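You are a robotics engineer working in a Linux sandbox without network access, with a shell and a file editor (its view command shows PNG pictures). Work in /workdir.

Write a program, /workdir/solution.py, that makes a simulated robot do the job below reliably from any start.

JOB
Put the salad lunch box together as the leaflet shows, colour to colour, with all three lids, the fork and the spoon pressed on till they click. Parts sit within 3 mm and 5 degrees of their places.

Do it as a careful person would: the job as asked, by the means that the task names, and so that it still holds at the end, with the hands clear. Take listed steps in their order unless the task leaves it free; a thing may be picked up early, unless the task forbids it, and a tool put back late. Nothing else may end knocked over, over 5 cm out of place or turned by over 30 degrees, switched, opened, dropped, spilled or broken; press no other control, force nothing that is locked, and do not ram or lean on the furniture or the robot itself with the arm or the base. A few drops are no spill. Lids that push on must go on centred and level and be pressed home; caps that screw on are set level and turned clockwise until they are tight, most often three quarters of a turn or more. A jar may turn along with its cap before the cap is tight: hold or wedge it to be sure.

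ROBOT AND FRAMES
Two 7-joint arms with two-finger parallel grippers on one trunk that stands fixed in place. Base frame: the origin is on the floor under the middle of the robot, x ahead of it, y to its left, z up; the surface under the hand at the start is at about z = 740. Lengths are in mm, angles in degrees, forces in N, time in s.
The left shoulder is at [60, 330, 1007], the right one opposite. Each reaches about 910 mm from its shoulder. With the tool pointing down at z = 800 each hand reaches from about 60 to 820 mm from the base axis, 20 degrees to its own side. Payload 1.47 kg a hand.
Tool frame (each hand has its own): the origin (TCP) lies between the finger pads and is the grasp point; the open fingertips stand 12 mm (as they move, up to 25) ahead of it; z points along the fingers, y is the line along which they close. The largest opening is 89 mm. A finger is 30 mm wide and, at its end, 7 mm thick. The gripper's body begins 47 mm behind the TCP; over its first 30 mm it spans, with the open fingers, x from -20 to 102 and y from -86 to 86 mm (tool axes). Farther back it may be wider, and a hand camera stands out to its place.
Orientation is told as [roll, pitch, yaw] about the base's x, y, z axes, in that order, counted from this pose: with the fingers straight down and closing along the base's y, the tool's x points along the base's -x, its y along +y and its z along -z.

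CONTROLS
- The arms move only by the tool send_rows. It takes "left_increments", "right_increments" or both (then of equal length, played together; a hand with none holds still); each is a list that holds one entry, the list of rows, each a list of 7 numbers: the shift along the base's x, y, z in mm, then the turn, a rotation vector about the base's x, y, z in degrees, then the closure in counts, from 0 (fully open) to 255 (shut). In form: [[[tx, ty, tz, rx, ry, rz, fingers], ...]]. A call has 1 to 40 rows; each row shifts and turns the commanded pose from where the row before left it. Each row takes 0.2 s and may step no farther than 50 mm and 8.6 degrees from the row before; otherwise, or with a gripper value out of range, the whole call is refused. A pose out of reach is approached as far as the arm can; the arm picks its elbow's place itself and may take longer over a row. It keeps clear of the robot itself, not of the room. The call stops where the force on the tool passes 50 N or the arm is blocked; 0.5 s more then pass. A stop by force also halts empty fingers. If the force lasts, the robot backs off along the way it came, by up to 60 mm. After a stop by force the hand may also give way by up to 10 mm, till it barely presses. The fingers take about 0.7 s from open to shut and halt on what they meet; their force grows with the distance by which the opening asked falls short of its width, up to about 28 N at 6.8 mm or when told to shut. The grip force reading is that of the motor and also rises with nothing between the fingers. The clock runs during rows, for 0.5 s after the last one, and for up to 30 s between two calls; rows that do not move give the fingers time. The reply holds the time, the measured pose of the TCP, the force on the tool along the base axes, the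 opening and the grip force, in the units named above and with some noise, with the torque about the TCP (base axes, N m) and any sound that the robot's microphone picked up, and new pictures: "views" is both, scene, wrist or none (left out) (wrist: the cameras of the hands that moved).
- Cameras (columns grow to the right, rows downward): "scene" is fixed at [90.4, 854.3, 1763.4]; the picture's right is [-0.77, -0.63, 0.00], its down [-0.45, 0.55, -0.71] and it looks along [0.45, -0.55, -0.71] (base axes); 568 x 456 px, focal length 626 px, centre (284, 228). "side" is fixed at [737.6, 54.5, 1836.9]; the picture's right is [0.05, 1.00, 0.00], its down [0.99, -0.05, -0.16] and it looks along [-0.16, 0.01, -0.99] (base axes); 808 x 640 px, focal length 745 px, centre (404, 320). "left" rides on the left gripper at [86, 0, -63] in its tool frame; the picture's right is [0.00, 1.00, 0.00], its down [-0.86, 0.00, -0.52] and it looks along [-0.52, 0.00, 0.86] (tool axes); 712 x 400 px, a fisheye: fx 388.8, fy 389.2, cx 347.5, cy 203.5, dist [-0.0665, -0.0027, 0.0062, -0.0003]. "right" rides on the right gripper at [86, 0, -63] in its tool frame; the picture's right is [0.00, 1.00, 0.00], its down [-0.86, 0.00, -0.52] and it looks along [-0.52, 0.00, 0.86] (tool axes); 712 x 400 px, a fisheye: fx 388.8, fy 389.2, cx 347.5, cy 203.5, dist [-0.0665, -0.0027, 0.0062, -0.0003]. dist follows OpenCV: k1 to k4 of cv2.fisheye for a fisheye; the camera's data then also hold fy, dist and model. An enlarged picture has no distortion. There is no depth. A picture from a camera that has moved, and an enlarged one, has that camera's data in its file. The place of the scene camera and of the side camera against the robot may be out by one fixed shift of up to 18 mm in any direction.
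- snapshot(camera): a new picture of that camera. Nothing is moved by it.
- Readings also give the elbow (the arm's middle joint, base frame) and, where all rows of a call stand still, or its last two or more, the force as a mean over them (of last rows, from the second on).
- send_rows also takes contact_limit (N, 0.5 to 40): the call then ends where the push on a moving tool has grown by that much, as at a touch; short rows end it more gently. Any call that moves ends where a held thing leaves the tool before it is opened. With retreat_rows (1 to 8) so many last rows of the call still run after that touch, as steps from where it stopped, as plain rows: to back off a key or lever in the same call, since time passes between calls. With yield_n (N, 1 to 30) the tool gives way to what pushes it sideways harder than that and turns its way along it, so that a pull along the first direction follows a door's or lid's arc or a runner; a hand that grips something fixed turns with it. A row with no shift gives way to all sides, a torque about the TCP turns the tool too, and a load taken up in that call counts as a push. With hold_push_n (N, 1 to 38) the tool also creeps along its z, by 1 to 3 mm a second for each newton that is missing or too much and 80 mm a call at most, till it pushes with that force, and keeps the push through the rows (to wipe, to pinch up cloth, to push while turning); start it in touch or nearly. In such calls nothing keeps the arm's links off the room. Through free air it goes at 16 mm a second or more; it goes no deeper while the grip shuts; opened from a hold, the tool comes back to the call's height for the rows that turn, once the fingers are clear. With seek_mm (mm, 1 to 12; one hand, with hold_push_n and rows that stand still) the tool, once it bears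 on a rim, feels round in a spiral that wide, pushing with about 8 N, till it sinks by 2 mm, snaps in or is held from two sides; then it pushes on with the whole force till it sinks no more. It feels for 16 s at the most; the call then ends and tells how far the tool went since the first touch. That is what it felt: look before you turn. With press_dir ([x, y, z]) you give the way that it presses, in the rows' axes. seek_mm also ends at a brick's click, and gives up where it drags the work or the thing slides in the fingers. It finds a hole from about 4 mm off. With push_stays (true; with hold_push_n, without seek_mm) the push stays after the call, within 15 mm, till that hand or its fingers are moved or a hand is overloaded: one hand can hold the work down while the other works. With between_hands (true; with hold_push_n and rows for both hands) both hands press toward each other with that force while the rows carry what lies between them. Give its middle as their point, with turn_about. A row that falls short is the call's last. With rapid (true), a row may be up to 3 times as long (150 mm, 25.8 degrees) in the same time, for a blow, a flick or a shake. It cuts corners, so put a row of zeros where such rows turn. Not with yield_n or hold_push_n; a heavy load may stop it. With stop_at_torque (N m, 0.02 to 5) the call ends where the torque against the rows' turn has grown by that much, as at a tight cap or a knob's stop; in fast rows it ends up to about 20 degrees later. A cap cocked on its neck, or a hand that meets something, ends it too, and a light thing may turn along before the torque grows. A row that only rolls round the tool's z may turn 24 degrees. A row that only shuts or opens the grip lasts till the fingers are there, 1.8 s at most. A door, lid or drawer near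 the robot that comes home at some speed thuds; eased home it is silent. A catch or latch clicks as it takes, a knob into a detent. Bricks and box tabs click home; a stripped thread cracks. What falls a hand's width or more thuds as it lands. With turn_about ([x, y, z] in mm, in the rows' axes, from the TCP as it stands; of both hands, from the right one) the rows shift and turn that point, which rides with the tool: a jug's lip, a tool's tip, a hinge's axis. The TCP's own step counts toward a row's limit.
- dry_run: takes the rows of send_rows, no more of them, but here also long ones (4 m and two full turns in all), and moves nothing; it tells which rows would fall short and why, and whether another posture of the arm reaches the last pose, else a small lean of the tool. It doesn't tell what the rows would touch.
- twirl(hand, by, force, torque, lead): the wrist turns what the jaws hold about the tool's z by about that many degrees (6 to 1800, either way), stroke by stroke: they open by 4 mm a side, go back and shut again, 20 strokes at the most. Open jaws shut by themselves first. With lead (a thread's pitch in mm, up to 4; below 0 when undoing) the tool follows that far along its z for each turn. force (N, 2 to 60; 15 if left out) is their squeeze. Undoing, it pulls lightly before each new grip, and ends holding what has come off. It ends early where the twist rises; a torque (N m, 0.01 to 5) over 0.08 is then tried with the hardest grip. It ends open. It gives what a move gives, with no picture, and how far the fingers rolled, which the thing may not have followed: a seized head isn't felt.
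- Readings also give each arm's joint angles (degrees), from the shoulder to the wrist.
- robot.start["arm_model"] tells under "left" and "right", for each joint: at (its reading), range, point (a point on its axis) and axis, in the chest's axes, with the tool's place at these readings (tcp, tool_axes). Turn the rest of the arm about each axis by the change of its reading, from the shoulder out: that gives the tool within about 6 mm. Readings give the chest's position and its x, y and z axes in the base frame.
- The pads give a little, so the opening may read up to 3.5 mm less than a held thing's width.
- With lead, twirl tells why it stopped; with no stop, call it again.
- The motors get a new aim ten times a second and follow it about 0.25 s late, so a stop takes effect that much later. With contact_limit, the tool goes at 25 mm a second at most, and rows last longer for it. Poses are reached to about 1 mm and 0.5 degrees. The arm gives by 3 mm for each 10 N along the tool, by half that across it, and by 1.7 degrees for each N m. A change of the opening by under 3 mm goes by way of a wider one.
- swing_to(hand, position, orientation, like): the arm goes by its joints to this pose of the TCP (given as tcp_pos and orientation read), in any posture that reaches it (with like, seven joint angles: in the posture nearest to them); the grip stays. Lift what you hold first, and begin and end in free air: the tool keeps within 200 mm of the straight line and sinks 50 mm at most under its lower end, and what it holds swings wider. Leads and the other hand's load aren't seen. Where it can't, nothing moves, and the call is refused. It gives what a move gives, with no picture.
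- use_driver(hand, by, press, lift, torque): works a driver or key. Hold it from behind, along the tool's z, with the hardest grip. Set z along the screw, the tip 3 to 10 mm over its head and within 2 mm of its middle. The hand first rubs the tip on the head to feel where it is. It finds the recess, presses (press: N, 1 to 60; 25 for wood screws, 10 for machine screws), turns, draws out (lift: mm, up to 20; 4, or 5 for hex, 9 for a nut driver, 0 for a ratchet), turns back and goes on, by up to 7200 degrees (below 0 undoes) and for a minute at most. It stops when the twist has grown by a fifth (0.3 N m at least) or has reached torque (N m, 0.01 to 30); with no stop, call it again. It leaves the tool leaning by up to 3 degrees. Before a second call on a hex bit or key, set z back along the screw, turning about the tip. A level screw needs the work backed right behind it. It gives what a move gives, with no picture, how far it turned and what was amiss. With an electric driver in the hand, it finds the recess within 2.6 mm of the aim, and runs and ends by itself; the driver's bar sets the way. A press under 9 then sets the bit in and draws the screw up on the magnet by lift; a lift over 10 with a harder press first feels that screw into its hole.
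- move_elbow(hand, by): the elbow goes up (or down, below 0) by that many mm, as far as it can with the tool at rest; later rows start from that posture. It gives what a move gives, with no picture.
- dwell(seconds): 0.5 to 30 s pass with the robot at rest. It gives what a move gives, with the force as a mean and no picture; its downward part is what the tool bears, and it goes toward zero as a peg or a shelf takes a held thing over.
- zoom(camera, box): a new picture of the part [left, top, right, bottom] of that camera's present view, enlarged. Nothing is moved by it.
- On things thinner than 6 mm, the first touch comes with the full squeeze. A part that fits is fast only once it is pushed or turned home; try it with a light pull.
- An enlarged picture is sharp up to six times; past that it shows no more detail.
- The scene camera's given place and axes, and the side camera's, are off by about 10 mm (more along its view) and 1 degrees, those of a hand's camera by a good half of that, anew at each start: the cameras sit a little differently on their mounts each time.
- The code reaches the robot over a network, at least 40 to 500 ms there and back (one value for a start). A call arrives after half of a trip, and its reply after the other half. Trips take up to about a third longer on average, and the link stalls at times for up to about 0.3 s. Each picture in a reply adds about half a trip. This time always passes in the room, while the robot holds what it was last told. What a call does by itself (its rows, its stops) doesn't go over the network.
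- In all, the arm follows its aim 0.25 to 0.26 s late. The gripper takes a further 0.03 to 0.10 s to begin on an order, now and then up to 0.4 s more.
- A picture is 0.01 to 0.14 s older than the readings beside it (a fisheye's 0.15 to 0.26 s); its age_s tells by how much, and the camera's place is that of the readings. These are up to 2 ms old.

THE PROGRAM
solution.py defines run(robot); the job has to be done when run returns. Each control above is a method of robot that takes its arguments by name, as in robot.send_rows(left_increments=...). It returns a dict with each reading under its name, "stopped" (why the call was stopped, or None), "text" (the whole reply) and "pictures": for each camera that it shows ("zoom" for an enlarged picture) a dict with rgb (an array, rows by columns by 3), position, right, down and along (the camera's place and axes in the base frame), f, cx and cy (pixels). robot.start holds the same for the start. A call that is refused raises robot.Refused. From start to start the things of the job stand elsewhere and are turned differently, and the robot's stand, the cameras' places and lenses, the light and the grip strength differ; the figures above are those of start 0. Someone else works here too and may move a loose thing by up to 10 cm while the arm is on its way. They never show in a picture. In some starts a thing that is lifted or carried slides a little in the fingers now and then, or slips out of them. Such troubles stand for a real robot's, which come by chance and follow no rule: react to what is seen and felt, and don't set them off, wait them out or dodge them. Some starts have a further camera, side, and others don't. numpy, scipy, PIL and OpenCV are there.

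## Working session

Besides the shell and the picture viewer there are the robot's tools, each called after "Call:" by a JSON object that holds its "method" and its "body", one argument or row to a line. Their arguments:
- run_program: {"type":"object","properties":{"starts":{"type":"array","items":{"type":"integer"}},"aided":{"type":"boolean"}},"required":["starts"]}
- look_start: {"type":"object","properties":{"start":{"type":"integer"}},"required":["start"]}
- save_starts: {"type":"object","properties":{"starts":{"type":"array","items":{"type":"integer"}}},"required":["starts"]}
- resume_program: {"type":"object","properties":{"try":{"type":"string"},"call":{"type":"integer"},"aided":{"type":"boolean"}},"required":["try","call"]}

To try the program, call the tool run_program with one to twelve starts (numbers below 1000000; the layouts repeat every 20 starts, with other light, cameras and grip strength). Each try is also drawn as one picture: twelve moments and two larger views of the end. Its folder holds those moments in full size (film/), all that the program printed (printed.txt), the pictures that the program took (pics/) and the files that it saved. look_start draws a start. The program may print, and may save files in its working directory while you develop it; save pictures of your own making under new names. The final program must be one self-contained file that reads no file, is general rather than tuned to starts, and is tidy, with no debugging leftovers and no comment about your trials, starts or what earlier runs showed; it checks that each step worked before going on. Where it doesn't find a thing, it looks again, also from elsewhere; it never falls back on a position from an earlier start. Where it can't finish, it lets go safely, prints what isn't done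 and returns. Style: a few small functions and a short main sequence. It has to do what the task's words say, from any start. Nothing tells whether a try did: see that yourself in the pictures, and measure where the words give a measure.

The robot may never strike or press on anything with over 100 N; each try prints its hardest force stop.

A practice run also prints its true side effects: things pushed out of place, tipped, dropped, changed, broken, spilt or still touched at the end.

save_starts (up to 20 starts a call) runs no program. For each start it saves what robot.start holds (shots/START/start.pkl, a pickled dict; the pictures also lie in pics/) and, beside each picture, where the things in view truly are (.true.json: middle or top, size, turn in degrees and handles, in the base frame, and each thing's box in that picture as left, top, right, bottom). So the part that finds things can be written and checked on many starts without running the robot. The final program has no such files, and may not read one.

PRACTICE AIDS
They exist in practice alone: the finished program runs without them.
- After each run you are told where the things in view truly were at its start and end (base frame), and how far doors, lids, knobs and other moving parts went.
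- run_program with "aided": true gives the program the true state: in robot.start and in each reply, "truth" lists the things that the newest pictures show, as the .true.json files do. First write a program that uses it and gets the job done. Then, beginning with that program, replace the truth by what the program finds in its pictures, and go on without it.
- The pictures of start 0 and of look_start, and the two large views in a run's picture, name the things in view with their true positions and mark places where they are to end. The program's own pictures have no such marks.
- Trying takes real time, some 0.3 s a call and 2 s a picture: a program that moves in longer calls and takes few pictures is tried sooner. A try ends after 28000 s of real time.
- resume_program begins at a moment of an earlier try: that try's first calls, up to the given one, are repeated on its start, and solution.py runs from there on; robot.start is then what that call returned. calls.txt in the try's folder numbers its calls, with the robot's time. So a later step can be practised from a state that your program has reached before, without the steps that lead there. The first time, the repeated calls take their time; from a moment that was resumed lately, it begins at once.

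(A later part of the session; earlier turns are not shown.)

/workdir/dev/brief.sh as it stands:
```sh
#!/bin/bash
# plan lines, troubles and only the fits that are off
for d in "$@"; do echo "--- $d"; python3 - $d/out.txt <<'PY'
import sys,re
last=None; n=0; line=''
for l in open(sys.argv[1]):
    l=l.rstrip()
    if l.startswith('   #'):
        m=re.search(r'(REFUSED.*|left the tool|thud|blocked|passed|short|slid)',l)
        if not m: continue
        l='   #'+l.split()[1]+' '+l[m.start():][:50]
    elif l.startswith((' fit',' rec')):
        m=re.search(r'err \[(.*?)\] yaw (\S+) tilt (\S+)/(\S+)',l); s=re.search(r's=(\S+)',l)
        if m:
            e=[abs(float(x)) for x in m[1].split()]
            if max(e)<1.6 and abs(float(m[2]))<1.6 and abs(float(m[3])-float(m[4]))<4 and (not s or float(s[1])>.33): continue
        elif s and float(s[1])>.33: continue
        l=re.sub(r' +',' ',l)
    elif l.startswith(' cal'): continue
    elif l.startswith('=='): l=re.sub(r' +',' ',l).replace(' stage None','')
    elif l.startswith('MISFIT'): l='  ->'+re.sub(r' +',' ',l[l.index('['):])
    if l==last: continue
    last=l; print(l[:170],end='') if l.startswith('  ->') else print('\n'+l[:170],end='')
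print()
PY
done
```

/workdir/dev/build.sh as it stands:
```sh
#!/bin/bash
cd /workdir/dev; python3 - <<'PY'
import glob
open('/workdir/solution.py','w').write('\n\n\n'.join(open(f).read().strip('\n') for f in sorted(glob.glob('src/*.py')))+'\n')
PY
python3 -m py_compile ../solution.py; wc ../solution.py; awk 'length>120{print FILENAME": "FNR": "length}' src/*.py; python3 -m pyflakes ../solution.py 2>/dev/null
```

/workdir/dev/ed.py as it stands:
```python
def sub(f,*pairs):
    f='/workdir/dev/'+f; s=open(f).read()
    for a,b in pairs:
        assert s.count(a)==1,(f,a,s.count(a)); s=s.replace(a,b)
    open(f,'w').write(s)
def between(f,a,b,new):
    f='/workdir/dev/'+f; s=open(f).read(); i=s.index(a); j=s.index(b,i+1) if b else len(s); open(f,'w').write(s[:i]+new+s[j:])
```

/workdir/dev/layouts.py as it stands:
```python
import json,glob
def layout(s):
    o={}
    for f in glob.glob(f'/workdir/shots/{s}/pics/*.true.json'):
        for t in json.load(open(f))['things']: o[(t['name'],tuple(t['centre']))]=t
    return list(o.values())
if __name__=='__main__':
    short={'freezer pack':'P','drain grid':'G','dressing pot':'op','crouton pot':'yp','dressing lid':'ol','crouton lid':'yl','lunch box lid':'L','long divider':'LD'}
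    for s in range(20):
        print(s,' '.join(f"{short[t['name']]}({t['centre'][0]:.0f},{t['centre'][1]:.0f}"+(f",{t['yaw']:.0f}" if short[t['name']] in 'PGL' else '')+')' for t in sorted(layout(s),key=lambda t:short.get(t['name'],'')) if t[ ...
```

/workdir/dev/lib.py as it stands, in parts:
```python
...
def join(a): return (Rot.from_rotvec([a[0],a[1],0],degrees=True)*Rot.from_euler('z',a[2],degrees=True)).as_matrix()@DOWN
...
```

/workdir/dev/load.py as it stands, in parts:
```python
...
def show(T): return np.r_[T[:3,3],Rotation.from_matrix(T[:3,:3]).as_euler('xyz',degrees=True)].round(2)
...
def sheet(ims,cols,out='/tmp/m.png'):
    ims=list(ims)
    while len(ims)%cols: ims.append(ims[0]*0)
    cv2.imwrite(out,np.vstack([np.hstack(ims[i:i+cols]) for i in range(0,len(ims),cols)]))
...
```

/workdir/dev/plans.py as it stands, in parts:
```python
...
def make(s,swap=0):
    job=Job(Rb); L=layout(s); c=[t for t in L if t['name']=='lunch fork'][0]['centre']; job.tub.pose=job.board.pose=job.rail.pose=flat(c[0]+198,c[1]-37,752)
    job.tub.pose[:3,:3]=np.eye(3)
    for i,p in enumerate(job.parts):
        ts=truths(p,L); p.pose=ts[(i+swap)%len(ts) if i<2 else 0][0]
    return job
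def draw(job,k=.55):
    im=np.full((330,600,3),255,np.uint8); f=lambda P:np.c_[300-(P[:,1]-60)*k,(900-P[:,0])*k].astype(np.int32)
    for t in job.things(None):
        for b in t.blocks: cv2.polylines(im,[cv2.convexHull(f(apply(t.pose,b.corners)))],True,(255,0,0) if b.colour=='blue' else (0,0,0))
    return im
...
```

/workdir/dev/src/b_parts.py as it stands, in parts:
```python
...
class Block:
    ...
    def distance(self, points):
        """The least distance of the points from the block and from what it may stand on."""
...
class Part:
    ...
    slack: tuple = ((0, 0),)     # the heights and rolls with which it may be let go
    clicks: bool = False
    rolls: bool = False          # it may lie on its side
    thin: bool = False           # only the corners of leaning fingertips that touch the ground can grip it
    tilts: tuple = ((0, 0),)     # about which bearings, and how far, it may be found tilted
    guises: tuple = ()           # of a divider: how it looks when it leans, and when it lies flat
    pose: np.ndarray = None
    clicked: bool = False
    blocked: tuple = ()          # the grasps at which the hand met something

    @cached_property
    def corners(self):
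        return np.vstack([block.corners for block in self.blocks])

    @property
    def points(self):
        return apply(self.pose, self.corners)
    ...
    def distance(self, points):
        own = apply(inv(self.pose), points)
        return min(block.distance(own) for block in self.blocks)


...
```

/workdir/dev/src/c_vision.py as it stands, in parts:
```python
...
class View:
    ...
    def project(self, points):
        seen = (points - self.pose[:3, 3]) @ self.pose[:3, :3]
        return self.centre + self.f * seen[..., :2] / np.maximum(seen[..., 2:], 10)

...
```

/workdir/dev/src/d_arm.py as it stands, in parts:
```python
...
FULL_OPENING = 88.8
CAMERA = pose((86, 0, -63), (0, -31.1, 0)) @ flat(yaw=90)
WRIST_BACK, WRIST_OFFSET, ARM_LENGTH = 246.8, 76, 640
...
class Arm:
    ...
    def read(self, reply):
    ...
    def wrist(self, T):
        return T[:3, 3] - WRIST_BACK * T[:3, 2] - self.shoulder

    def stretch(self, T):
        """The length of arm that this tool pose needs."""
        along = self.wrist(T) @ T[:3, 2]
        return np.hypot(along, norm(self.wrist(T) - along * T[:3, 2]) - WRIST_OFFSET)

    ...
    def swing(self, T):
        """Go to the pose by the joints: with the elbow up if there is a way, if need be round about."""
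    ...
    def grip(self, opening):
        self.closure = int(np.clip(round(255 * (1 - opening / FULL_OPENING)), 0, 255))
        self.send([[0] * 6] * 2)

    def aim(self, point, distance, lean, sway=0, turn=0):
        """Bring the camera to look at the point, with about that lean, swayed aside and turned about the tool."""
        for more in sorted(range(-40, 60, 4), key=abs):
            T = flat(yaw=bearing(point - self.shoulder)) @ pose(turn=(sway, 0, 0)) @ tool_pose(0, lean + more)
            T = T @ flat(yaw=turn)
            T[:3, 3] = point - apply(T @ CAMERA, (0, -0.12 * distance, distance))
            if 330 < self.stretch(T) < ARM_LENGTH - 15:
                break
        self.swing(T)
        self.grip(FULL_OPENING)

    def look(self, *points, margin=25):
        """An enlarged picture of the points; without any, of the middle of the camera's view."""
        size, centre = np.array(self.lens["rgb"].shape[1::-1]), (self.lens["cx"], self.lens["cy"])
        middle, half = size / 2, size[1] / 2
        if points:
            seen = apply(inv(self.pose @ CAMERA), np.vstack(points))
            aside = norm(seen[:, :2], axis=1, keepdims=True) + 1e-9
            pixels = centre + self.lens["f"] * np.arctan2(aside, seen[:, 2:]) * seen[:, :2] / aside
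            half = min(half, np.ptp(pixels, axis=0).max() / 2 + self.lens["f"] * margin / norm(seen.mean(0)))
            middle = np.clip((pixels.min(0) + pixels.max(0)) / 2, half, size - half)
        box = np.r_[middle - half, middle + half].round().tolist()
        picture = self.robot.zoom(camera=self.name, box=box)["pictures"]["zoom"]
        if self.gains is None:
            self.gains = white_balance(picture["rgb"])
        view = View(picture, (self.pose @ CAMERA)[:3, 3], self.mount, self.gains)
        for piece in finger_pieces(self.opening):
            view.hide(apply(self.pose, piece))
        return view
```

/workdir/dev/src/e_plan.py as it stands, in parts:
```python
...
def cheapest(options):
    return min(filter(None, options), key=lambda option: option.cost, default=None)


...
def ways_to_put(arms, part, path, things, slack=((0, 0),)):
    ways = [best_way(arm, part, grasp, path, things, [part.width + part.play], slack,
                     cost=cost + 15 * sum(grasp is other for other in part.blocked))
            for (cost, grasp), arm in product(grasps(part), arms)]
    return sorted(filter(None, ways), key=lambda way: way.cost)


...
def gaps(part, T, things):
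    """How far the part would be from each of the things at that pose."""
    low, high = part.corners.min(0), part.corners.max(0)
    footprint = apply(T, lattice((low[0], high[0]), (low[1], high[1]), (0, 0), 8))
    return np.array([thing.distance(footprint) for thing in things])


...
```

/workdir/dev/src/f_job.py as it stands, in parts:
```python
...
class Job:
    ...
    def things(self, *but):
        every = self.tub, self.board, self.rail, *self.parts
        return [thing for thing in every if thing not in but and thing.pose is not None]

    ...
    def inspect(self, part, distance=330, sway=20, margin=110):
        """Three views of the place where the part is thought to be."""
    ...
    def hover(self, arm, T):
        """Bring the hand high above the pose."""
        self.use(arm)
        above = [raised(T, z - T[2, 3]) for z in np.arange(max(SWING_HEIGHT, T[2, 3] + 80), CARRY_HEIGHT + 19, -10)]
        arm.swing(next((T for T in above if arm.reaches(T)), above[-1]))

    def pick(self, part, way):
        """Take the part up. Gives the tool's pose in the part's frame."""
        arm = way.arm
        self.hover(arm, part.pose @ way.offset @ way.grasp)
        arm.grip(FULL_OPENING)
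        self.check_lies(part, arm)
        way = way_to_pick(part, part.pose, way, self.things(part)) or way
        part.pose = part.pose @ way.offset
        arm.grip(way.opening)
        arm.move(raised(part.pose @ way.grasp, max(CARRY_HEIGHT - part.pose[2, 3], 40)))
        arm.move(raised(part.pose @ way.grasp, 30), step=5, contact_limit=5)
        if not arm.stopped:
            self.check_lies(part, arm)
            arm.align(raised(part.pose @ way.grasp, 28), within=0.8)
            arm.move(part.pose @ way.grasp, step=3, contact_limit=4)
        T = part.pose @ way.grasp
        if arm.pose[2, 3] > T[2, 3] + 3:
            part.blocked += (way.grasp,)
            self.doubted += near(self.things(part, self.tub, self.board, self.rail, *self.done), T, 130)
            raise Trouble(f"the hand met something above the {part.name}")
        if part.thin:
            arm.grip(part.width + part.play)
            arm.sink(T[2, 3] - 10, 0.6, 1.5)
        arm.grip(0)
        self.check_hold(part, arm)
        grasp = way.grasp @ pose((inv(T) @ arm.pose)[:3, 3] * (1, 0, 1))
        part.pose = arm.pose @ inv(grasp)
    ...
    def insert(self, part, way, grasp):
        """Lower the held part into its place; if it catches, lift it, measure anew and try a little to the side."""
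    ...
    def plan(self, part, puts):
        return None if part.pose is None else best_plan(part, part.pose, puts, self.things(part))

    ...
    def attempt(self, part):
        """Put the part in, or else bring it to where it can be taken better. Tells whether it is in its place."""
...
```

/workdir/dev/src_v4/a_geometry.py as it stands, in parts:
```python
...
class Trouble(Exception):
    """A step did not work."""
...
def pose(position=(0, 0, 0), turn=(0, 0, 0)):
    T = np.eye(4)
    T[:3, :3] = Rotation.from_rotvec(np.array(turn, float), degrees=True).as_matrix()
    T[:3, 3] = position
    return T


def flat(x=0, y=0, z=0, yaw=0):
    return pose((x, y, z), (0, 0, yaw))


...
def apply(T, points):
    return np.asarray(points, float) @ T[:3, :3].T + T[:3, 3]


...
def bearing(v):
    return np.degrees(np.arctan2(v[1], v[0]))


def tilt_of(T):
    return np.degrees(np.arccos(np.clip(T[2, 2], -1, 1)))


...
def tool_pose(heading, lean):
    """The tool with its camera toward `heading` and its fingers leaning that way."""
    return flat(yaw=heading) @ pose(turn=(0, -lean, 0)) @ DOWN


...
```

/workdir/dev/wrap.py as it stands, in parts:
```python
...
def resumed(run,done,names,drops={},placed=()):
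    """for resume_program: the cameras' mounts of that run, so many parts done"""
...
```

```bash
cd /workdir/dev; cat load.py; cat > /tmp/t.py <<'EOF'
exec(open('/workdir/dev/load.py').read())
import glob
class R: pass
r=R(); r.start=pickle.load(open(sorted(glob.glob('/workdir/shots/*/start.pkl'))[0],'rb'))
a=Arm(r,'right'); out=[]
a.swing=lambda T:out.append(T); a.grip=lambda o:None
np.set_printoptions(suppress=True,linewidth=200)
for x in (250,300,358,400,450,550,750,850):
  for y in (50,-100,-288,-500):
    out.clear()
    for st in ((45,0),(15,20),(15,-20)): a.aim(np.array([x,y,760.]),330,*st)
    print(x,y,' | '.join(f"lean {180-tilt_of(T):3.0f} st {a.stretch(T):4.0f} w {a.wrist(T).round(0)} tcpz {T[2,3]:.0f}" for T in out))
EOF
python3 /tmp/t.py
```

```text
import glob,pickle,sys,time
for f in sorted(glob.glob('/workdir/dev/src/*.py')): exec(compile(open(f).read(),f,'exec'))
np.set_printoptions(suppress=True,linewidth=200,precision=2)
def show(T): return np.r_[T[:3,3],Rotation.from_matrix(T[:3,:3]).as_euler('xyz',degrees=True)].round(2)
def over(v,items,size=None,crop=True):
    im=np.ascontiguousarray(np.clip(v.rgb[...,::-1]*1.2,0,255).astype(np.uint8)); P=[]
    for part,T in items:
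        for _,c,q in drawn(part,T,[v]): w,n=outline(v,q); P.append(w@q)
    P=np.vstack(P); lo=np.zeros(2); h=im.shape[0]
    if crop and len(P):
        h=min(h,max(np.ptp(P,axis=0))+30); lo=(P.min(0)+P.max(0))/2-h/2
    k=(size or 712)/h; im=cv2.warpAffine(im,np.array([[k,0,-lo[0]*k],[0,k,-lo[1]*k]]),(size or 712,)*2,flags=cv2.INTER_CUBIC)
    for p in (P-lo)*k: cv2.circle(im,(int(round(p[0])),int(round(p[1]))),1,(255,255,255),-1)
    return im
def sheet(ims,cols,out='/tmp/m.png'):
    ims=list(ims)
    while len(ims)%cols: ims.append(ims[0]*0)
    cv2.imwrite(out,np.vstack([np.hstack(ims[i:i+cols]) for i in range(0,len(ims),cols)]))
TN={'tub':'lunch tub','box lid':'lunch box lid','spoon':'lunch spoon','fork':'lunch fork'}
def truths(part,things):
    o=[]
    for t in things or []:
        if t['name']==TN.get(part.name,part.name):
            c=t['centre']; T=flat(c[0],c[1],t['foot_top_z'][0] if t['tilt']==0 else c[2]-t['size'][2]/2,t['yaw'])
            if 'divider' in part.name or part.name=='tub': T=T@flat(yaw=90)
            if part.name=='long divider': T=T@flat(y=3)
            o.append((T,t['tilt']))
    return o
250 50 lean  17 st  333 w [148. 296. 233.] tcpz 1004 | lean  25 st  367 w [303. 237. 207.] tcpz 990 | lean  25 st  367 w [  8. 385. 207.] tcpz 990
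250 -100 lean 101 st  297 w [-120. -146. -290.] tcpz 764 | lean  21 st  336 w [313. 116. 213.] tcpz 990 | lean  21 st  336 w [ 55. 330. 213.] tcpz 990
250 -288 lean  93 st  332 w [-287.  -63. -222.] tcpz 798 | lean  21 st  339 w [316. -98. 204.] tcpz 981 | lean  21 st  339 w [245. 223. 204.] tcpz 981
250 -500 lean 101 st  328 w [-173.  155. -290.] tcpz 764 | lean  20 st  333 w [  97. -311.  212.] tcpz 988 | lean  20 st  333 w [320. -62. 212.] tcpz 988
300 50 lean  17 st  353 w [190. 301. 233.] tcpz 1004 | lean  25 st  386 w [339. 226. 207.] tcpz 990 | lean  25 st  386 w [ 59. 403. 207.] tcpz 990
300 -100 lean   5 st  354 w [246. 235. 242.] tcpz 1004 | lean  23 st  331 w [324.  80. 211.] tcpz 990 | lean  23 st  331 w [ 94. 320. 211.] tcpz 990
300 -288 lean 101 st  337 w [-240.  -42. -290.] tcpz 764 | lean  20 st  349 w [ 327. -112.  209.] tcpz 985 | lean  20 st  349 w [270. 216. 209.] tcpz 985
300 -500 lean 101 st  300 w [-158.  112. -290.] tcpz 764 | lean  21 st  333 w [ 136. -301.  213.] tcpz 990 | lean  21 st  333 w [329. -28. 213.] tcpz 990
358 50 lean  21 st  347 w [220. 280. 226.] tcpz 1002 | lean  25 st  412 w [381. 217. 207.] tcpz 990 | lean  25 st  412 w [120. 421. 207.] tcpz 990
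358 -100 lean   9 st  359 w [277. 214. 242.] tcpz 1005 | lean  25 st  332 w [338.  52. 207.] tcpz 990 | lean  25 st  332 w [136. 314. 207.] tcpz 990
358 -288 lean   5 st  332 w [306.  43. 242.] tcpz 1004 | lean  21 st  337 w [ 312. -125.  213.] tcpz 990 | lean  21 st  337 w [266. 206. 213.] tcpz 990
358 -500 lean   9 st  334 w [ 275. -157.  242.] tcpz 1005 | lean  23 st  338 w [ 178. -293.  211.] tcpz 990 | lean  23 st  338 w [343.  -4. 211.] tcpz 990
400 50 lean  25 st  336 w [233. 261. 215.] tcpz 999 | lean  25 st  434 w [412. 212. 207.] tcpz 990 | lean  25 st  434 w [165. 433. 207.] tcpz 990
400 -100 lean  13 st  354 w [290. 196. 239.] tcpz 1005 | lean  25 st  356 w [369.  50. 207.] tcpz 990 | lean  25 st  356 w [184. 324. 207.] tcpz 990
400 -288 lean   9 st  333 w [314.  39. 242.] tcpz 1005 | lean  23 st  338 w [ 318. -129.  211.] tcpz 990 | lean  23 st  338 w [277. 202. 211.] tcpz 990
400 -500 lean  13 st  331 w [ 286. -143.  239.] tcpz 1005 | lean  25 st  335 w [ 197. -283.  207.] tcpz 990 | lean  25 st  335 w [345.  12. 207.] tcpz 990
450 50 lean  29 st  331 w [253. 246. 203.] tcpz 994 | lean  25 st  464 w [450. 208. 207.] tcpz 990 | lean  25 st  464 w [219. 445. 207.] tcpz 990
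450 -100 lean  17 st  356 w [309. 182. 233.] tcpz 1004 | lean  25 st  388 w [408.  48. 207.] tcpz 990 | lean  25 st  388 w [240. 333. 207.] tcpz 990
450 -288 lean  13 st  340 w [330.  36. 239.] tcpz 1005 | lean  25 st  343 w [ 331. -131.  207.] tcpz 990 | lean  25 st  343 w [296. 198. 207.] tcpz 990
450 -500 lean  17 st  334 w [ 304. -132.  233.] tcpz 1004 | lean  25 st  367 w [ 253. -291.  207.] tcpz 990 | lean  25 st  367 w [385.  12. 207.] tcpz 990
550 50 lean  37 st  332 w [290. 225. 172.] tcpz 982 | lean  25 st  529 w [530. 202. 207.] tcpz 990 | lean  25 st  529 w [328. 463. 207.] tcpz 990
550 -100 lean  25 st  362 w [345. 162. 215.] tcpz 999 | lean  25 st  461 w [490.  48. 207.] tcpz 990 | lean  25 st  461 w [350. 347. 207.] tcpz 990
550 -288 lean  21 st  354 w [363.  31. 226.] tcpz 1002 | lean  25 st  420 w [ 427. -129.  207.] tcpz 990 | lean  25 st  420 w [399. 200. 207.] tcpz 990
550 -500 lean  25 st  343 w [ 339. -118.  215.] tcpz 999 | lean  25 st  442 w [ 363. -301.  207.] tcpz 990 | lean  25 st  442 w [471.  11. 207.] tcpz 990
750 50 lean  45 st  433 w [420. 231. 133.] tcpz 965 | lean  30 st  615 w [641. 171. 193.] tcpz 986 | lean  30 st  615 w [487. 451. 193.] tcpz 986
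750 -100 lean  45 st  374 w [397. 132. 133.] tcpz 965 | lean  27 st  593 w [637.  40. 201.] tcpz 989 | lean  27 st  593 w [534. 350. 201.] tcpz 989
750 -288 lean  45 st  339 w [382.  23. 133.] tcpz 965 | lean  25 st  594 w [ 623. -128.  207.] tcpz 990 | lean  25 st  594 w [603. 202. 207.] tcpz 990
750 -500 lean  45 st  357 w [391. -96. 133.] tcpz 965 | lean  25 st  611 w [ 576. -312.  207.] tcpz 990 | lean  25 st  611 w [655.   9. 207.] tcpz 990
850 50 lean  45 st  521 w [512. 246. 133.] tcpz 965 | lean  40 st  602 w [639. 145. 155.] tcpz 972 | lean  40 st  602 w [512. 409. 155.] tcpz 972
850 -100 lean  45 st  467 w [494. 144. 133.] tcpz 965 | lean  33 st  615 w [665.  31. 182.] tcpz 983 | lean  33 st  615 w [577. 331. 182.] tcpz 983
850 -288 lean  45 st  436 w [482.  26. 133.] tcpz 965 | lean  30 st  618 w [ 655. -125.  193.] tcpz 986 | lean  30 st  618 w [638. 194. 193.] tcpz 986
850 -500 lean  45 st  453 w [ 489. -105.  133.] tcpz 965 | lean  33 st  601 w [ 585. -286.  182.] tcpz 983 | lean  33 st  601 w [651.  20. 182.] tcpz 983
```

```bash
cd /workdir/dev; cat > tmpa.py <<'EOF'
from ed import *
between('src/d_arm.py','    def aim(self','    def look(self','''    def aim(self, point, distance, lean, sway=0, turn=0):
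        """Bring the camera to look at the point, with about that lean, swayed aside and turned about the tool."""
        def stance(lean):
            T = flat(yaw=bearing(point - self.shoulder)) @ pose(turn=(sway, 0, 0)) @ tool_pose(0, lean) @ flat(yaw=turn)
            return pose(point - apply(T @ CAMERA, (0, -0.12 * distance, distance))) @ T

        def unease(T):
            return max(0, 330 - self.stretch(T), self.stretch(T) - ARM_LENGTH + 15)

        leans = [lean + more for more in sorted(range(-60, 60, 4), key=abs) if -20 < lean + more < 65]
        for T in sorted(map(stance, leans), key=unease)[:7:3]:
            with suppress(Trouble):
                self.swing(T)
                self.grip(FULL_OPENING)
                return
        raise Trouble(f"the {self.name} hand cannot look there")

''')
sub('src/b_parts.py',("    blocked: tuple = ()          # the grasps at which the hand met something","    tried: tuple = ()            # the grasps used so far, so that a new attempt tends to another"))
sub('src/e_plan.py',("cost=cost + 15 * sum(grasp is other for other in part.blocked))","cost=cost + 4 * sum(grasp is other for other in part.tried) ** 2)"))
sub('src/f_job.py',("            part.blocked += (way.grasp,)\n",""),("""        arm = way.arm
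        self.hover(arm, part.pose @ way.offset @ way.grasp)
""","""        arm = way.arm
        part.tried += (way.grasp,)
        self.hover(arm, part.pose @ way.offset @ way.grasp)
"""))
EOF
python3 tmpa.py; ./build.sh; python3 /tmp/t.py | head -16; grep -n blocked src/*.py *.py | grep -v solution_021 | head
cat > ../solution.py <<'EOF'
import sys; sys.path.insert(0,'/workdir/dev')
from wrap import *
def trial(job,part):
    for x in (260,320,380):
        for y in (-600,-450,-330,-200,-80,0,80,200,330,450,600):
            part.pose=flat(x,y,740,-90)
            try: vs=job.inspect(part); print('TRIAL',x,y,'ok',[round(float(norm(v.project(part.pose[:3,3])-v.size/2))) for v in vs],[a.stopped for a in job.arms])
            except Exception as e: print('TRIAL',x,y,repr(e))
Job.install=trial
def run(robot): resumed('032_start197',9,['box lid'])(robot)
EOF
```

```text
 1263  7177 58559 ../solution.py
250 50 lean  17 st  333 w [148. 296. 233.] tcpz 1004 | lean  25 st  367 w [303. 237. 207.] tcpz 990 | lean  25 st  367 w [  8. 385. 207.] tcpz 990
250 -100 lean   1 st  357 w [217. 262. 241.] tcpz 1001 | lean  21 st  336 w [313. 116. 213.] tcpz 990 | lean  21 st  336 w [ 55. 330. 213.] tcpz 990
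250 -288 lean   7 st  331 w [297.  66. 230.] tcpz 992 | lean  21 st  339 w [316. -98. 204.] tcpz 981 | lean  21 st  339 w [245. 223. 204.] tcpz 981
250 -500 lean   3 st  351 w [ 247. -221.  236.] tcpz 997 | lean  20 st  333 w [  97. -311.  212.] tcpz 988 | lean  20 st  333 w [320. -62. 212.] tcpz 988
300 50 lean  17 st  353 w [190. 301. 233.] tcpz 1004 | lean  25 st  386 w [339. 226. 207.] tcpz 990 | lean  25 st  386 w [ 59. 403. 207.] tcpz 990
300 -100 lean   5 st  354 w [246. 235. 242.] tcpz 1004 | lean  23 st  331 w [324.  80. 211.] tcpz 990 | lean  23 st  331 w [ 94. 320. 211.] tcpz 990
300 -288 lean   3 st  342 w [315.  55. 236.] tcpz 997 | lean  20 st  349 w [ 327. -112.  209.] tcpz 985 | lean  20 st  349 w [270. 216. 209.] tcpz 985
300 -500 lean   1 st  353 w [ 274. -194.  241.] tcpz 1001 | lean  21 st  333 w [ 136. -301.  213.] tcpz 990 | lean  21 st  333 w [329. -28. 213.] tcpz 990
358 50 lean  21 st  347 w [220. 280. 226.] tcpz 1002 | lean  25 st  412 w [381. 217. 207.] tcpz 990 | lean  25 st  412 w [120. 421. 207.] tcpz 990
358 -100 lean   9 st  359 w [277. 214. 242.] tcpz 1005 | lean  25 st  332 w [338.  52. 207.] tcpz 990 | lean  25 st  332 w [136. 314. 207.] tcpz 990
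358 -288 lean   5 st  332 w [306.  43. 242.] tcpz 1004 | lean  21 st  337 w [ 312. -125.  213.] tcpz 990 | lean  21 st  337 w [266. 206. 213.] tcpz 990
358 -500 lean   9 st  334 w [ 275. -157.  242.] tcpz 1005 | lean  23 st  338 w [ 178. -293.  211.] tcpz 990 | lean  23 st  338 w [343.  -4. 211.] tcpz 990
400 50 lean  25 st  336 w [233. 261. 215.] tcpz 999 | lean  25 st  434 w [412. 212. 207.] tcpz 990 | lean  25 st  434 w [165. 433. 207.] tcpz 990
400 -100 lean  13 st  354 w [290. 196. 239.] tcpz 1005 | lean  25 st  356 w [369.  50. 207.] tcpz 990 | lean  25 st  356 w [184. 324. 207.] tcpz 990
400 -288 lean   9 st  333 w [314.  39. 242.] tcpz 1005 | lean  23 st  338 w [ 318. -129.  211.] tcpz 990 | lean  23 st  338 w [277. 202. 211.] tcpz 990
400 -500 lean  13 st  331 w [ 286. -143.  239.] tcpz 1005 | lean  25 st  335 w [ 197. -283.  207.] tcpz 990 | lean  25 st  335 w [345.  12. 207.] tcpz 990
tmpa.py:20:sub('src/b_parts.py',("    blocked: tuple = ()          # the grasps at which the hand met something","    tried: tuple = ()            # the grasps used so far, so that a new attempt tends to another"))
tmpa.py:21:sub('src/e_plan.py',("cost=cost + 15 * sum(grasp is other for other in part.blocked))","cost=cost + 4 * sum(grasp is other for other in part.tried) ** 2)"))
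tmpa.py:22:sub('src/f_job.py',("            part.blocked += (way.grasp,)\n",""),("""        arm = way.arm
```

Call:
{"method": "resume_program", "body": {
  "try": "032_start197",
  "call": 579,
  "aided": true
}}

```text
start 197: the program ran to its end; ended at 1308 s after 350 calls; force stops 0; side effects: none; picture: runs/033_start197/film.png
truly, at the start (base frame, mm): freezer pack middle [702.0, 282.0, 761.0], turned 0.0 degrees; freezer pack middle [608.0, 535.0, 761.0], turned -68.0 degrees; drain grid middle [464.0, 402.0, 765.0], turned 168.0 degrees; long divider middle [679.0, -50.0, 778.0], turned -90.0 degrees; short divider middle [667.0, 477.0, 778.0], turned 0.0 degrees; dressing pot middle [597.0, 367.0, 774.0], turned -170.0 degrees; crouton pot middle [532.0, 191.0, 774.0], turned -14.0 degrees; dressing lid middle [396.0, 154.0, 747.0], turned 59.0 degrees; crouton lid middle [543.0, -40.0, 759.0], turned 1.0 degrees; lunch box lid middle [645.0, -279.0, 767.0], turned 2.0 degrees; lunch fork middle [479.0, 149.0, 764.0], turned -90.0 degrees; lunch spoon middle [479.0, -31.0, 764.0], turned -90.0 degrees; lunch board middle [617.0, 112.0, 759.0], turned -90.0 degrees; lunch tub middle [677.0, 112.0, 785.0], turned -90.0 degrees
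truly, at the end (base frame, mm): freezer pack middle [711.0, 153.0, 765.0], turned -90.0 degrees; freezer pack middle [644.0, 152.0, 765.0], turned 90.0 degrees; drain grid middle [678.0, 154.0, 787.0], turned 90.0 degrees; long divider middle [677.0, 82.0, 782.0], turned -90.0 degrees; short divider middle [677.0, 44.0, 782.0], turned -180.0 degrees; dressing pot middle [638.0, 44.0, 778.0], turned 125.0 degrees; crouton pot middle [717.0, 44.0, 778.0], turned -25.0 degrees; dressing lid middle [638.0, 44.0, 797.0], turned 34.0 degrees; crouton lid middle [717.0, 44.0, 797.0], turned -11.0 degrees; lunch box lid middle [358.0, -288.0, 755.0], turned -90.0 degrees; lunch fork middle [479.0, 149.0, 764.0], turned -90.0 degrees; lunch spoon middle [479.0, -31.0, 764.0], turned -90.0 degrees; green napkin middle [350.0, 783.0, 760.0], its own corners [[371.0, 768.0, 740.0], [333.0, 662.0, 741.0], [396.0, 743.0, 751.0], [332.0, 927.0, 741.0]], 18% lying open; red striped towel middle [605.0, 732.0, 759.0], its own corners [[580.0, 819.0, 753.0], [514.0, 699.0, 741.0], [592.0, 623.0, 742.0], [779.0, 771.0, 742.0]], 31% lying open
```

```bash
cd /workdir; grep -n "TRIAL\|Traceback\|REFUSED\|stopped" runs/033*/out.txt | cut -c1-250
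```

```text
11:TRIAL 260 -600 ok [70, 75, 72] [None, None]
19:TRIAL 260 -450 ok [71, 70, 78] [None, None]
27:TRIAL 260 -330 ok [63, 69, 70] [None, None]
35:TRIAL 260 -200 ok [60, 62, 67] [None, None]
43:TRIAL 260 -80 ok [55, 52, 68] [None, None]
51:TRIAL 260 0 ok [51, 49, 61] [None, None]
59:TRIAL 260 80 ok [48, 47, 59] [None, None]
70:TRIAL 260 200 ok [66, 74, 70] [None, None]
78:TRIAL 260 330 ok [64, 75, 65] [None, None]
86:TRIAL 260 450 ok [57, 68, 59] [None, None]
94:TRIAL 260 600 ok [49, 56, 56] [None, None]
105:TRIAL 320 -600 ok [68, 74, 73] [None, None]
113:TRIAL 320 -450 ok [67, 65, 76] [None, None]
121:TRIAL 320 -330 ok [64, 66, 67] [None, None]
129:TRIAL 320 -200 ok [58, 64, 63] [None, None]
137:TRIAL 320 -80 ok [52, 53, 62] [None, None]
145:TRIAL 320 0 ok [47, 51, 61] [None, None]
153:TRIAL 320 80 ok [46, 48, 61] [None, None]
164:TRIAL 320 200 ok [66, 71, 68] [None, None]
172:TRIAL 320 330 ok [65, 72, 61] [None, None]
180:TRIAL 320 450 ok [59, 72, 56] [None, None]
188:TRIAL 320 600 ok [49, 59, 53] [None, None]
199:TRIAL 380 -600 ok [64, 70, 73] [None, None]
207:TRIAL 380 -450 ok [65, 65, 73] [None, None]
215:TRIAL 380 -330 ok [60, 65, 66] [None, None]
223:TRIAL 380 -200 ok [56, 64, 61] [None, None]
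231:TRIAL 380 -80 ok [50, 59, 61] [None, None]
239:TRIAL 380 0 ok [45, 53, 61] [None, None]
247:TRIAL 380 80 ok [44, 51, 62] [None, None]
258:TRIAL 380 200 ok [62, 69, 66] [None, None]
266:TRIAL 380 330 ok [62, 71, 59] [None, None]
274:TRIAL 380 450 ok [56, 72, 54] [None, None]
282:TRIAL 380 600 ok [46, 61, 55] [None, None]
```

```bash
cd /workdir; cat > solution.py <<'EOF'
import sys; sys.path.insert(0,'/workdir/dev')
from wrap import *
def run(robot): resumed('032_start197',9,['box lid','spoon','fork'])(robot)
EOF
cat dev/plans.py; ls shots | wc -l; nproc
```

```text
exec(open('/workdir/dev/load.py').read())
from layouts import layout
import os; exec(os.environ.get('X',''))
class Rb: start=pickle.load(open('/workdir/shots/0/start.pkl','rb')); Refused=KeyError
def make(s,swap=0):
    job=Job(Rb); L=layout(s); c=[t for t in L if t['name']=='lunch fork'][0]['centre']; job.tub.pose=job.board.pose=job.rail.pose=flat(c[0]+198,c[1]-37,752)
    job.tub.pose[:3,:3]=np.eye(3)
    for i,p in enumerate(job.parts):
        ts=truths(p,L); p.pose=ts[(i+swap)%len(ts) if i<2 else 0][0]
    return job
def draw(job,k=.55):
    im=np.full((330,600,3),255,np.uint8); f=lambda P:np.c_[300-(P[:,1]-60)*k,(900-P[:,0])*k].astype(np.int32)
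    for t in job.things(None):
        for b in t.blocks: cv2.polylines(im,[cv2.convexHull(f(apply(t.pose,b.corners)))],True,(255,0,0) if b.colour=='blue' else (0,0,0))
    return im
if sys.argv[0].endswith('plans.py'):
  ims=[]
  for s in map(int,sys.argv[1].split(',')) if len(sys.argv)>1 else range(20):
    for swap in (0,1):
        job=make(s,swap); o=f"{s}.{swap}"; t=time.time(); im=draw(job)
        for p in job.parts[:2 if swap else None]:
            try:
                o+=' '; job.search=lambda p:None; job.secure=lambda p:True; job.pick=lambda p,w:None; job.let_go=lambda *a:None; log=[]
                job.transfer=lambda p,plan:log.append(f"{plan.put.arm.name[0]}{plan.cost:.0f}")
                def sd(p,a,g,spot): p.pose=spot; log.append('S')
                def push(p,f,sl):
                    top=flat(*apply(p.pose,(*p.spots[0][:2],p.band[1]))); w=cheapest(ways_to_put(job.arms,TOUCH,[top,flat(*sl)@top],job.things(p)))
                    p.pose=flat(*sl)@p.pose; log.append(f"D({sl[0]:.0f},{sl[1]:.0f},{w and round(w.cost)})")
                job.set_down=sd; job.push=push
                job.attempt(p) or job.attempt(p); o+=''.join(log)
            except Trouble: o+=" NONE"; cv2.circle(im,(int(300-(p.pose[1,3]-60)*.55),int((900-p.pose[0,3])*.55)),5,(0,0,255),-1)
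            p.pose=p.place
        print(o,f"{time.time()-t:.0f}s",flush=True)
        if 'NONE' in o and not swap: cv2.putText(im,str(s),(5,25),0,.8,(0,0,255),2); ims.append(im)
  if ims: sheet(ims,2)
20
2
```

Call:
{"method": "resume_program", "body": {
  "try": "032_start197",
  "call": 579,
  "aided": true
}}

```text
start 197: the program ran to its end; ended at 1138 s after 137 calls; force stops 0; side effects: none; picture: runs/034_start197/film.png
truly, at the start (base frame, mm): freezer pack middle [702.0, 282.0, 761.0], turned 0.0 degrees; freezer pack middle [608.0, 535.0, 761.0], turned -68.0 degrees; drain grid middle [464.0, 402.0, 765.0], turned 168.0 degrees; long divider middle [679.0, -50.0, 778.0], turned -90.0 degrees; short divider middle [667.0, 477.0, 778.0], turned 0.0 degrees; dressing pot middle [597.0, 367.0, 774.0], turned -170.0 degrees; crouton pot middle [532.0, 191.0, 774.0], turned -14.0 degrees; dressing lid middle [396.0, 154.0, 747.0], turned 59.0 degrees; crouton lid middle [543.0, -40.0, 759.0], turned 1.0 degrees; lunch box lid middle [645.0, -279.0, 767.0], turned 2.0 degrees; lunch fork middle [479.0, 149.0, 764.0], turned -90.0 degrees; lunch spoon middle [479.0, -31.0, 764.0], turned -90.0 degrees; lunch board middle [617.0, 112.0, 759.0], turned -90.0 degrees; lunch tub middle [677.0, 112.0, 785.0], turned -90.0 degrees
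truly, at the end (base frame, mm): freezer pack middle [711.0, 153.0, 765.0], turned -90.0 degrees; freezer pack middle [644.0, 152.0, 765.0], turned 90.0 degrees; drain grid middle [678.0, 154.0, 787.0], turned 90.0 degrees; long divider middle [677.0, 82.0, 782.0], turned -90.0 degrees; short divider middle [677.0, 44.0, 782.0], turned -180.0 degrees; dressing pot middle [638.0, 44.0, 778.0], turned 125.0 degrees; crouton pot middle [717.0, 44.0, 778.0], turned -25.0 degrees; dressing lid middle [638.0, 44.0, 797.0], turned 34.0 degrees; crouton lid middle [717.0, 44.0, 797.0], turned -11.0 degrees; lunch box lid middle [677.0, 112.0, 827.0], turned -90.0 degrees; lunch fork middle [631.0, 104.0, 833.0], turned -90.0 degrees; lunch spoon middle [723.0, 104.0, 833.0], turned -90.0 degrees; lunch tub middle [677.0, 111.0, 785.0], turned -90.0 degrees; lunch board middle [617.0, 112.0, 759.0], turned -90.0 degrees; lunch leaflet middle [905.0, 94.0, 873.0], turned -89.0 degrees
```

```bash
cd /workdir/dev; ./brief.sh ../runs/034*
```

```text
--- ../runs/034_start197

== box lid right cost 46 lean 40 put [0. 0. 0. 0.]
 fit5 tub v[5, 6] s=0.27 d=[-0.2 -0.8 0. 0. -0. 0.1] err [ 0.1 -0.1 -0. ] yaw 0.0 tilt 0.0/0
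 fit7 tub v[7, 8, 9] s=0.22 d=[ 0.2 0.5 0. 0. 0. -0. ] err [ 0.3 -0.6 -0. ] yaw -0.0 tilt 0.0/0  ->[ 0.6 -0. 0.1] True
== spoon left cost 20 lean 0 put [0. 4. 0. 0.]  ->[ 0.2 -0.5 0.3] True
== fork left cost 8 lean 0 put [0. 0. 0. 0.]  ->[ 0.6 -0.8 0.3] True
```

```bash
cd /workdir/dev; ./build.sh; cat > mc.py <<'EOF'
import sys; sys.argv[0]='x'
exec(open('/workdir/dev/plans.py').read())
dice=np.random.default_rng(int(sys.argv[1])); ims=[]; n=bad=0; t0=time.time()
while time.time()-t0<480:
    s=int(dice.integers(20)); job=make(s); i=int(dice.choice([0,1,2,2,3,4,5,6,9,9,9])); p=job.parts[i]
    for q in job.parts[:i]: q.pose=q.place; job.done.append(q)
    for _ in range(50):
        a=dice.uniform(0,7); T=flat(*dice.uniform(50,100)*np.array([np.cos(a),np.sin(a)]))@p.pose
        on=lambda T:abs(job.board.distance(T[None,:3,3]))<2
        if gaps(p,T,job.things(p,job.board)).min()>3 and on(T): break
    else: continue
    p.pose=T; im=draw(job); log=[]
    job.search=lambda p:None; job.secure=lambda p:True; job.pick=lambda p,w:None; job.let_go=lambda *a:None
    job.transfer=lambda p,plan:log.append(f"{plan.put.arm.name[0]}{plan.cost:.0f}")
    def sd(p,a,g,spot): p.pose=spot; log.append('S')
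    def push(p,f,sl):
        top=flat(*apply(p.pose,(*p.spots[0][:2],p.band[1]))); w=cheapest(ways_to_put(job.arms,TOUCH,[top,flat(*sl)@top],job.things(p)))
        if not w: raise Trouble('no push')
        p.pose=flat(*sl)@p.pose; log.append("D")
    job.set_down=sd; job.push=push; n+=1
    try:
        if not any(job.attempt(p) for _ in range(4)): raise Trouble('loop')
    except Trouble as e:
        bad+=1; print(s,p.name,show(T),log,e,flush=True); cv2.circle(im,(int(300-(T[1,3]-60)*.55),int((900-T[0,3])*.55)),5,(0,0,255),-1); ims.append(im)
print(n,bad)
if ims: sheet(ims[:8],2,f'/tmp/m{sys.argv[1]}.png')
EOF
(OMP_NUM_THREADS=1 python3 mc.py 1 & OMP_NUM_THREADS=1 python3 mc.py 2; wait)
```

```text
 1263  7177 58559 ../solution.py
306 0
301 0
```

```bash
cd /workdir/dev; ./build.sh; rm -rf src_v5; cp -r src src_v5; cp ../solution.py solution_035.py; grep -n "open(\|truth\|import" ../solution.py
```

```text
 1263  7177 58559 ../solution.py
6:from contextlib import suppress
7:from dataclasses import dataclass
8:from functools import cache, cached_property
9:from itertools import product
11:import cv2
12:import numpy as np
13:from scipy.spatial.transform import Rotation
```

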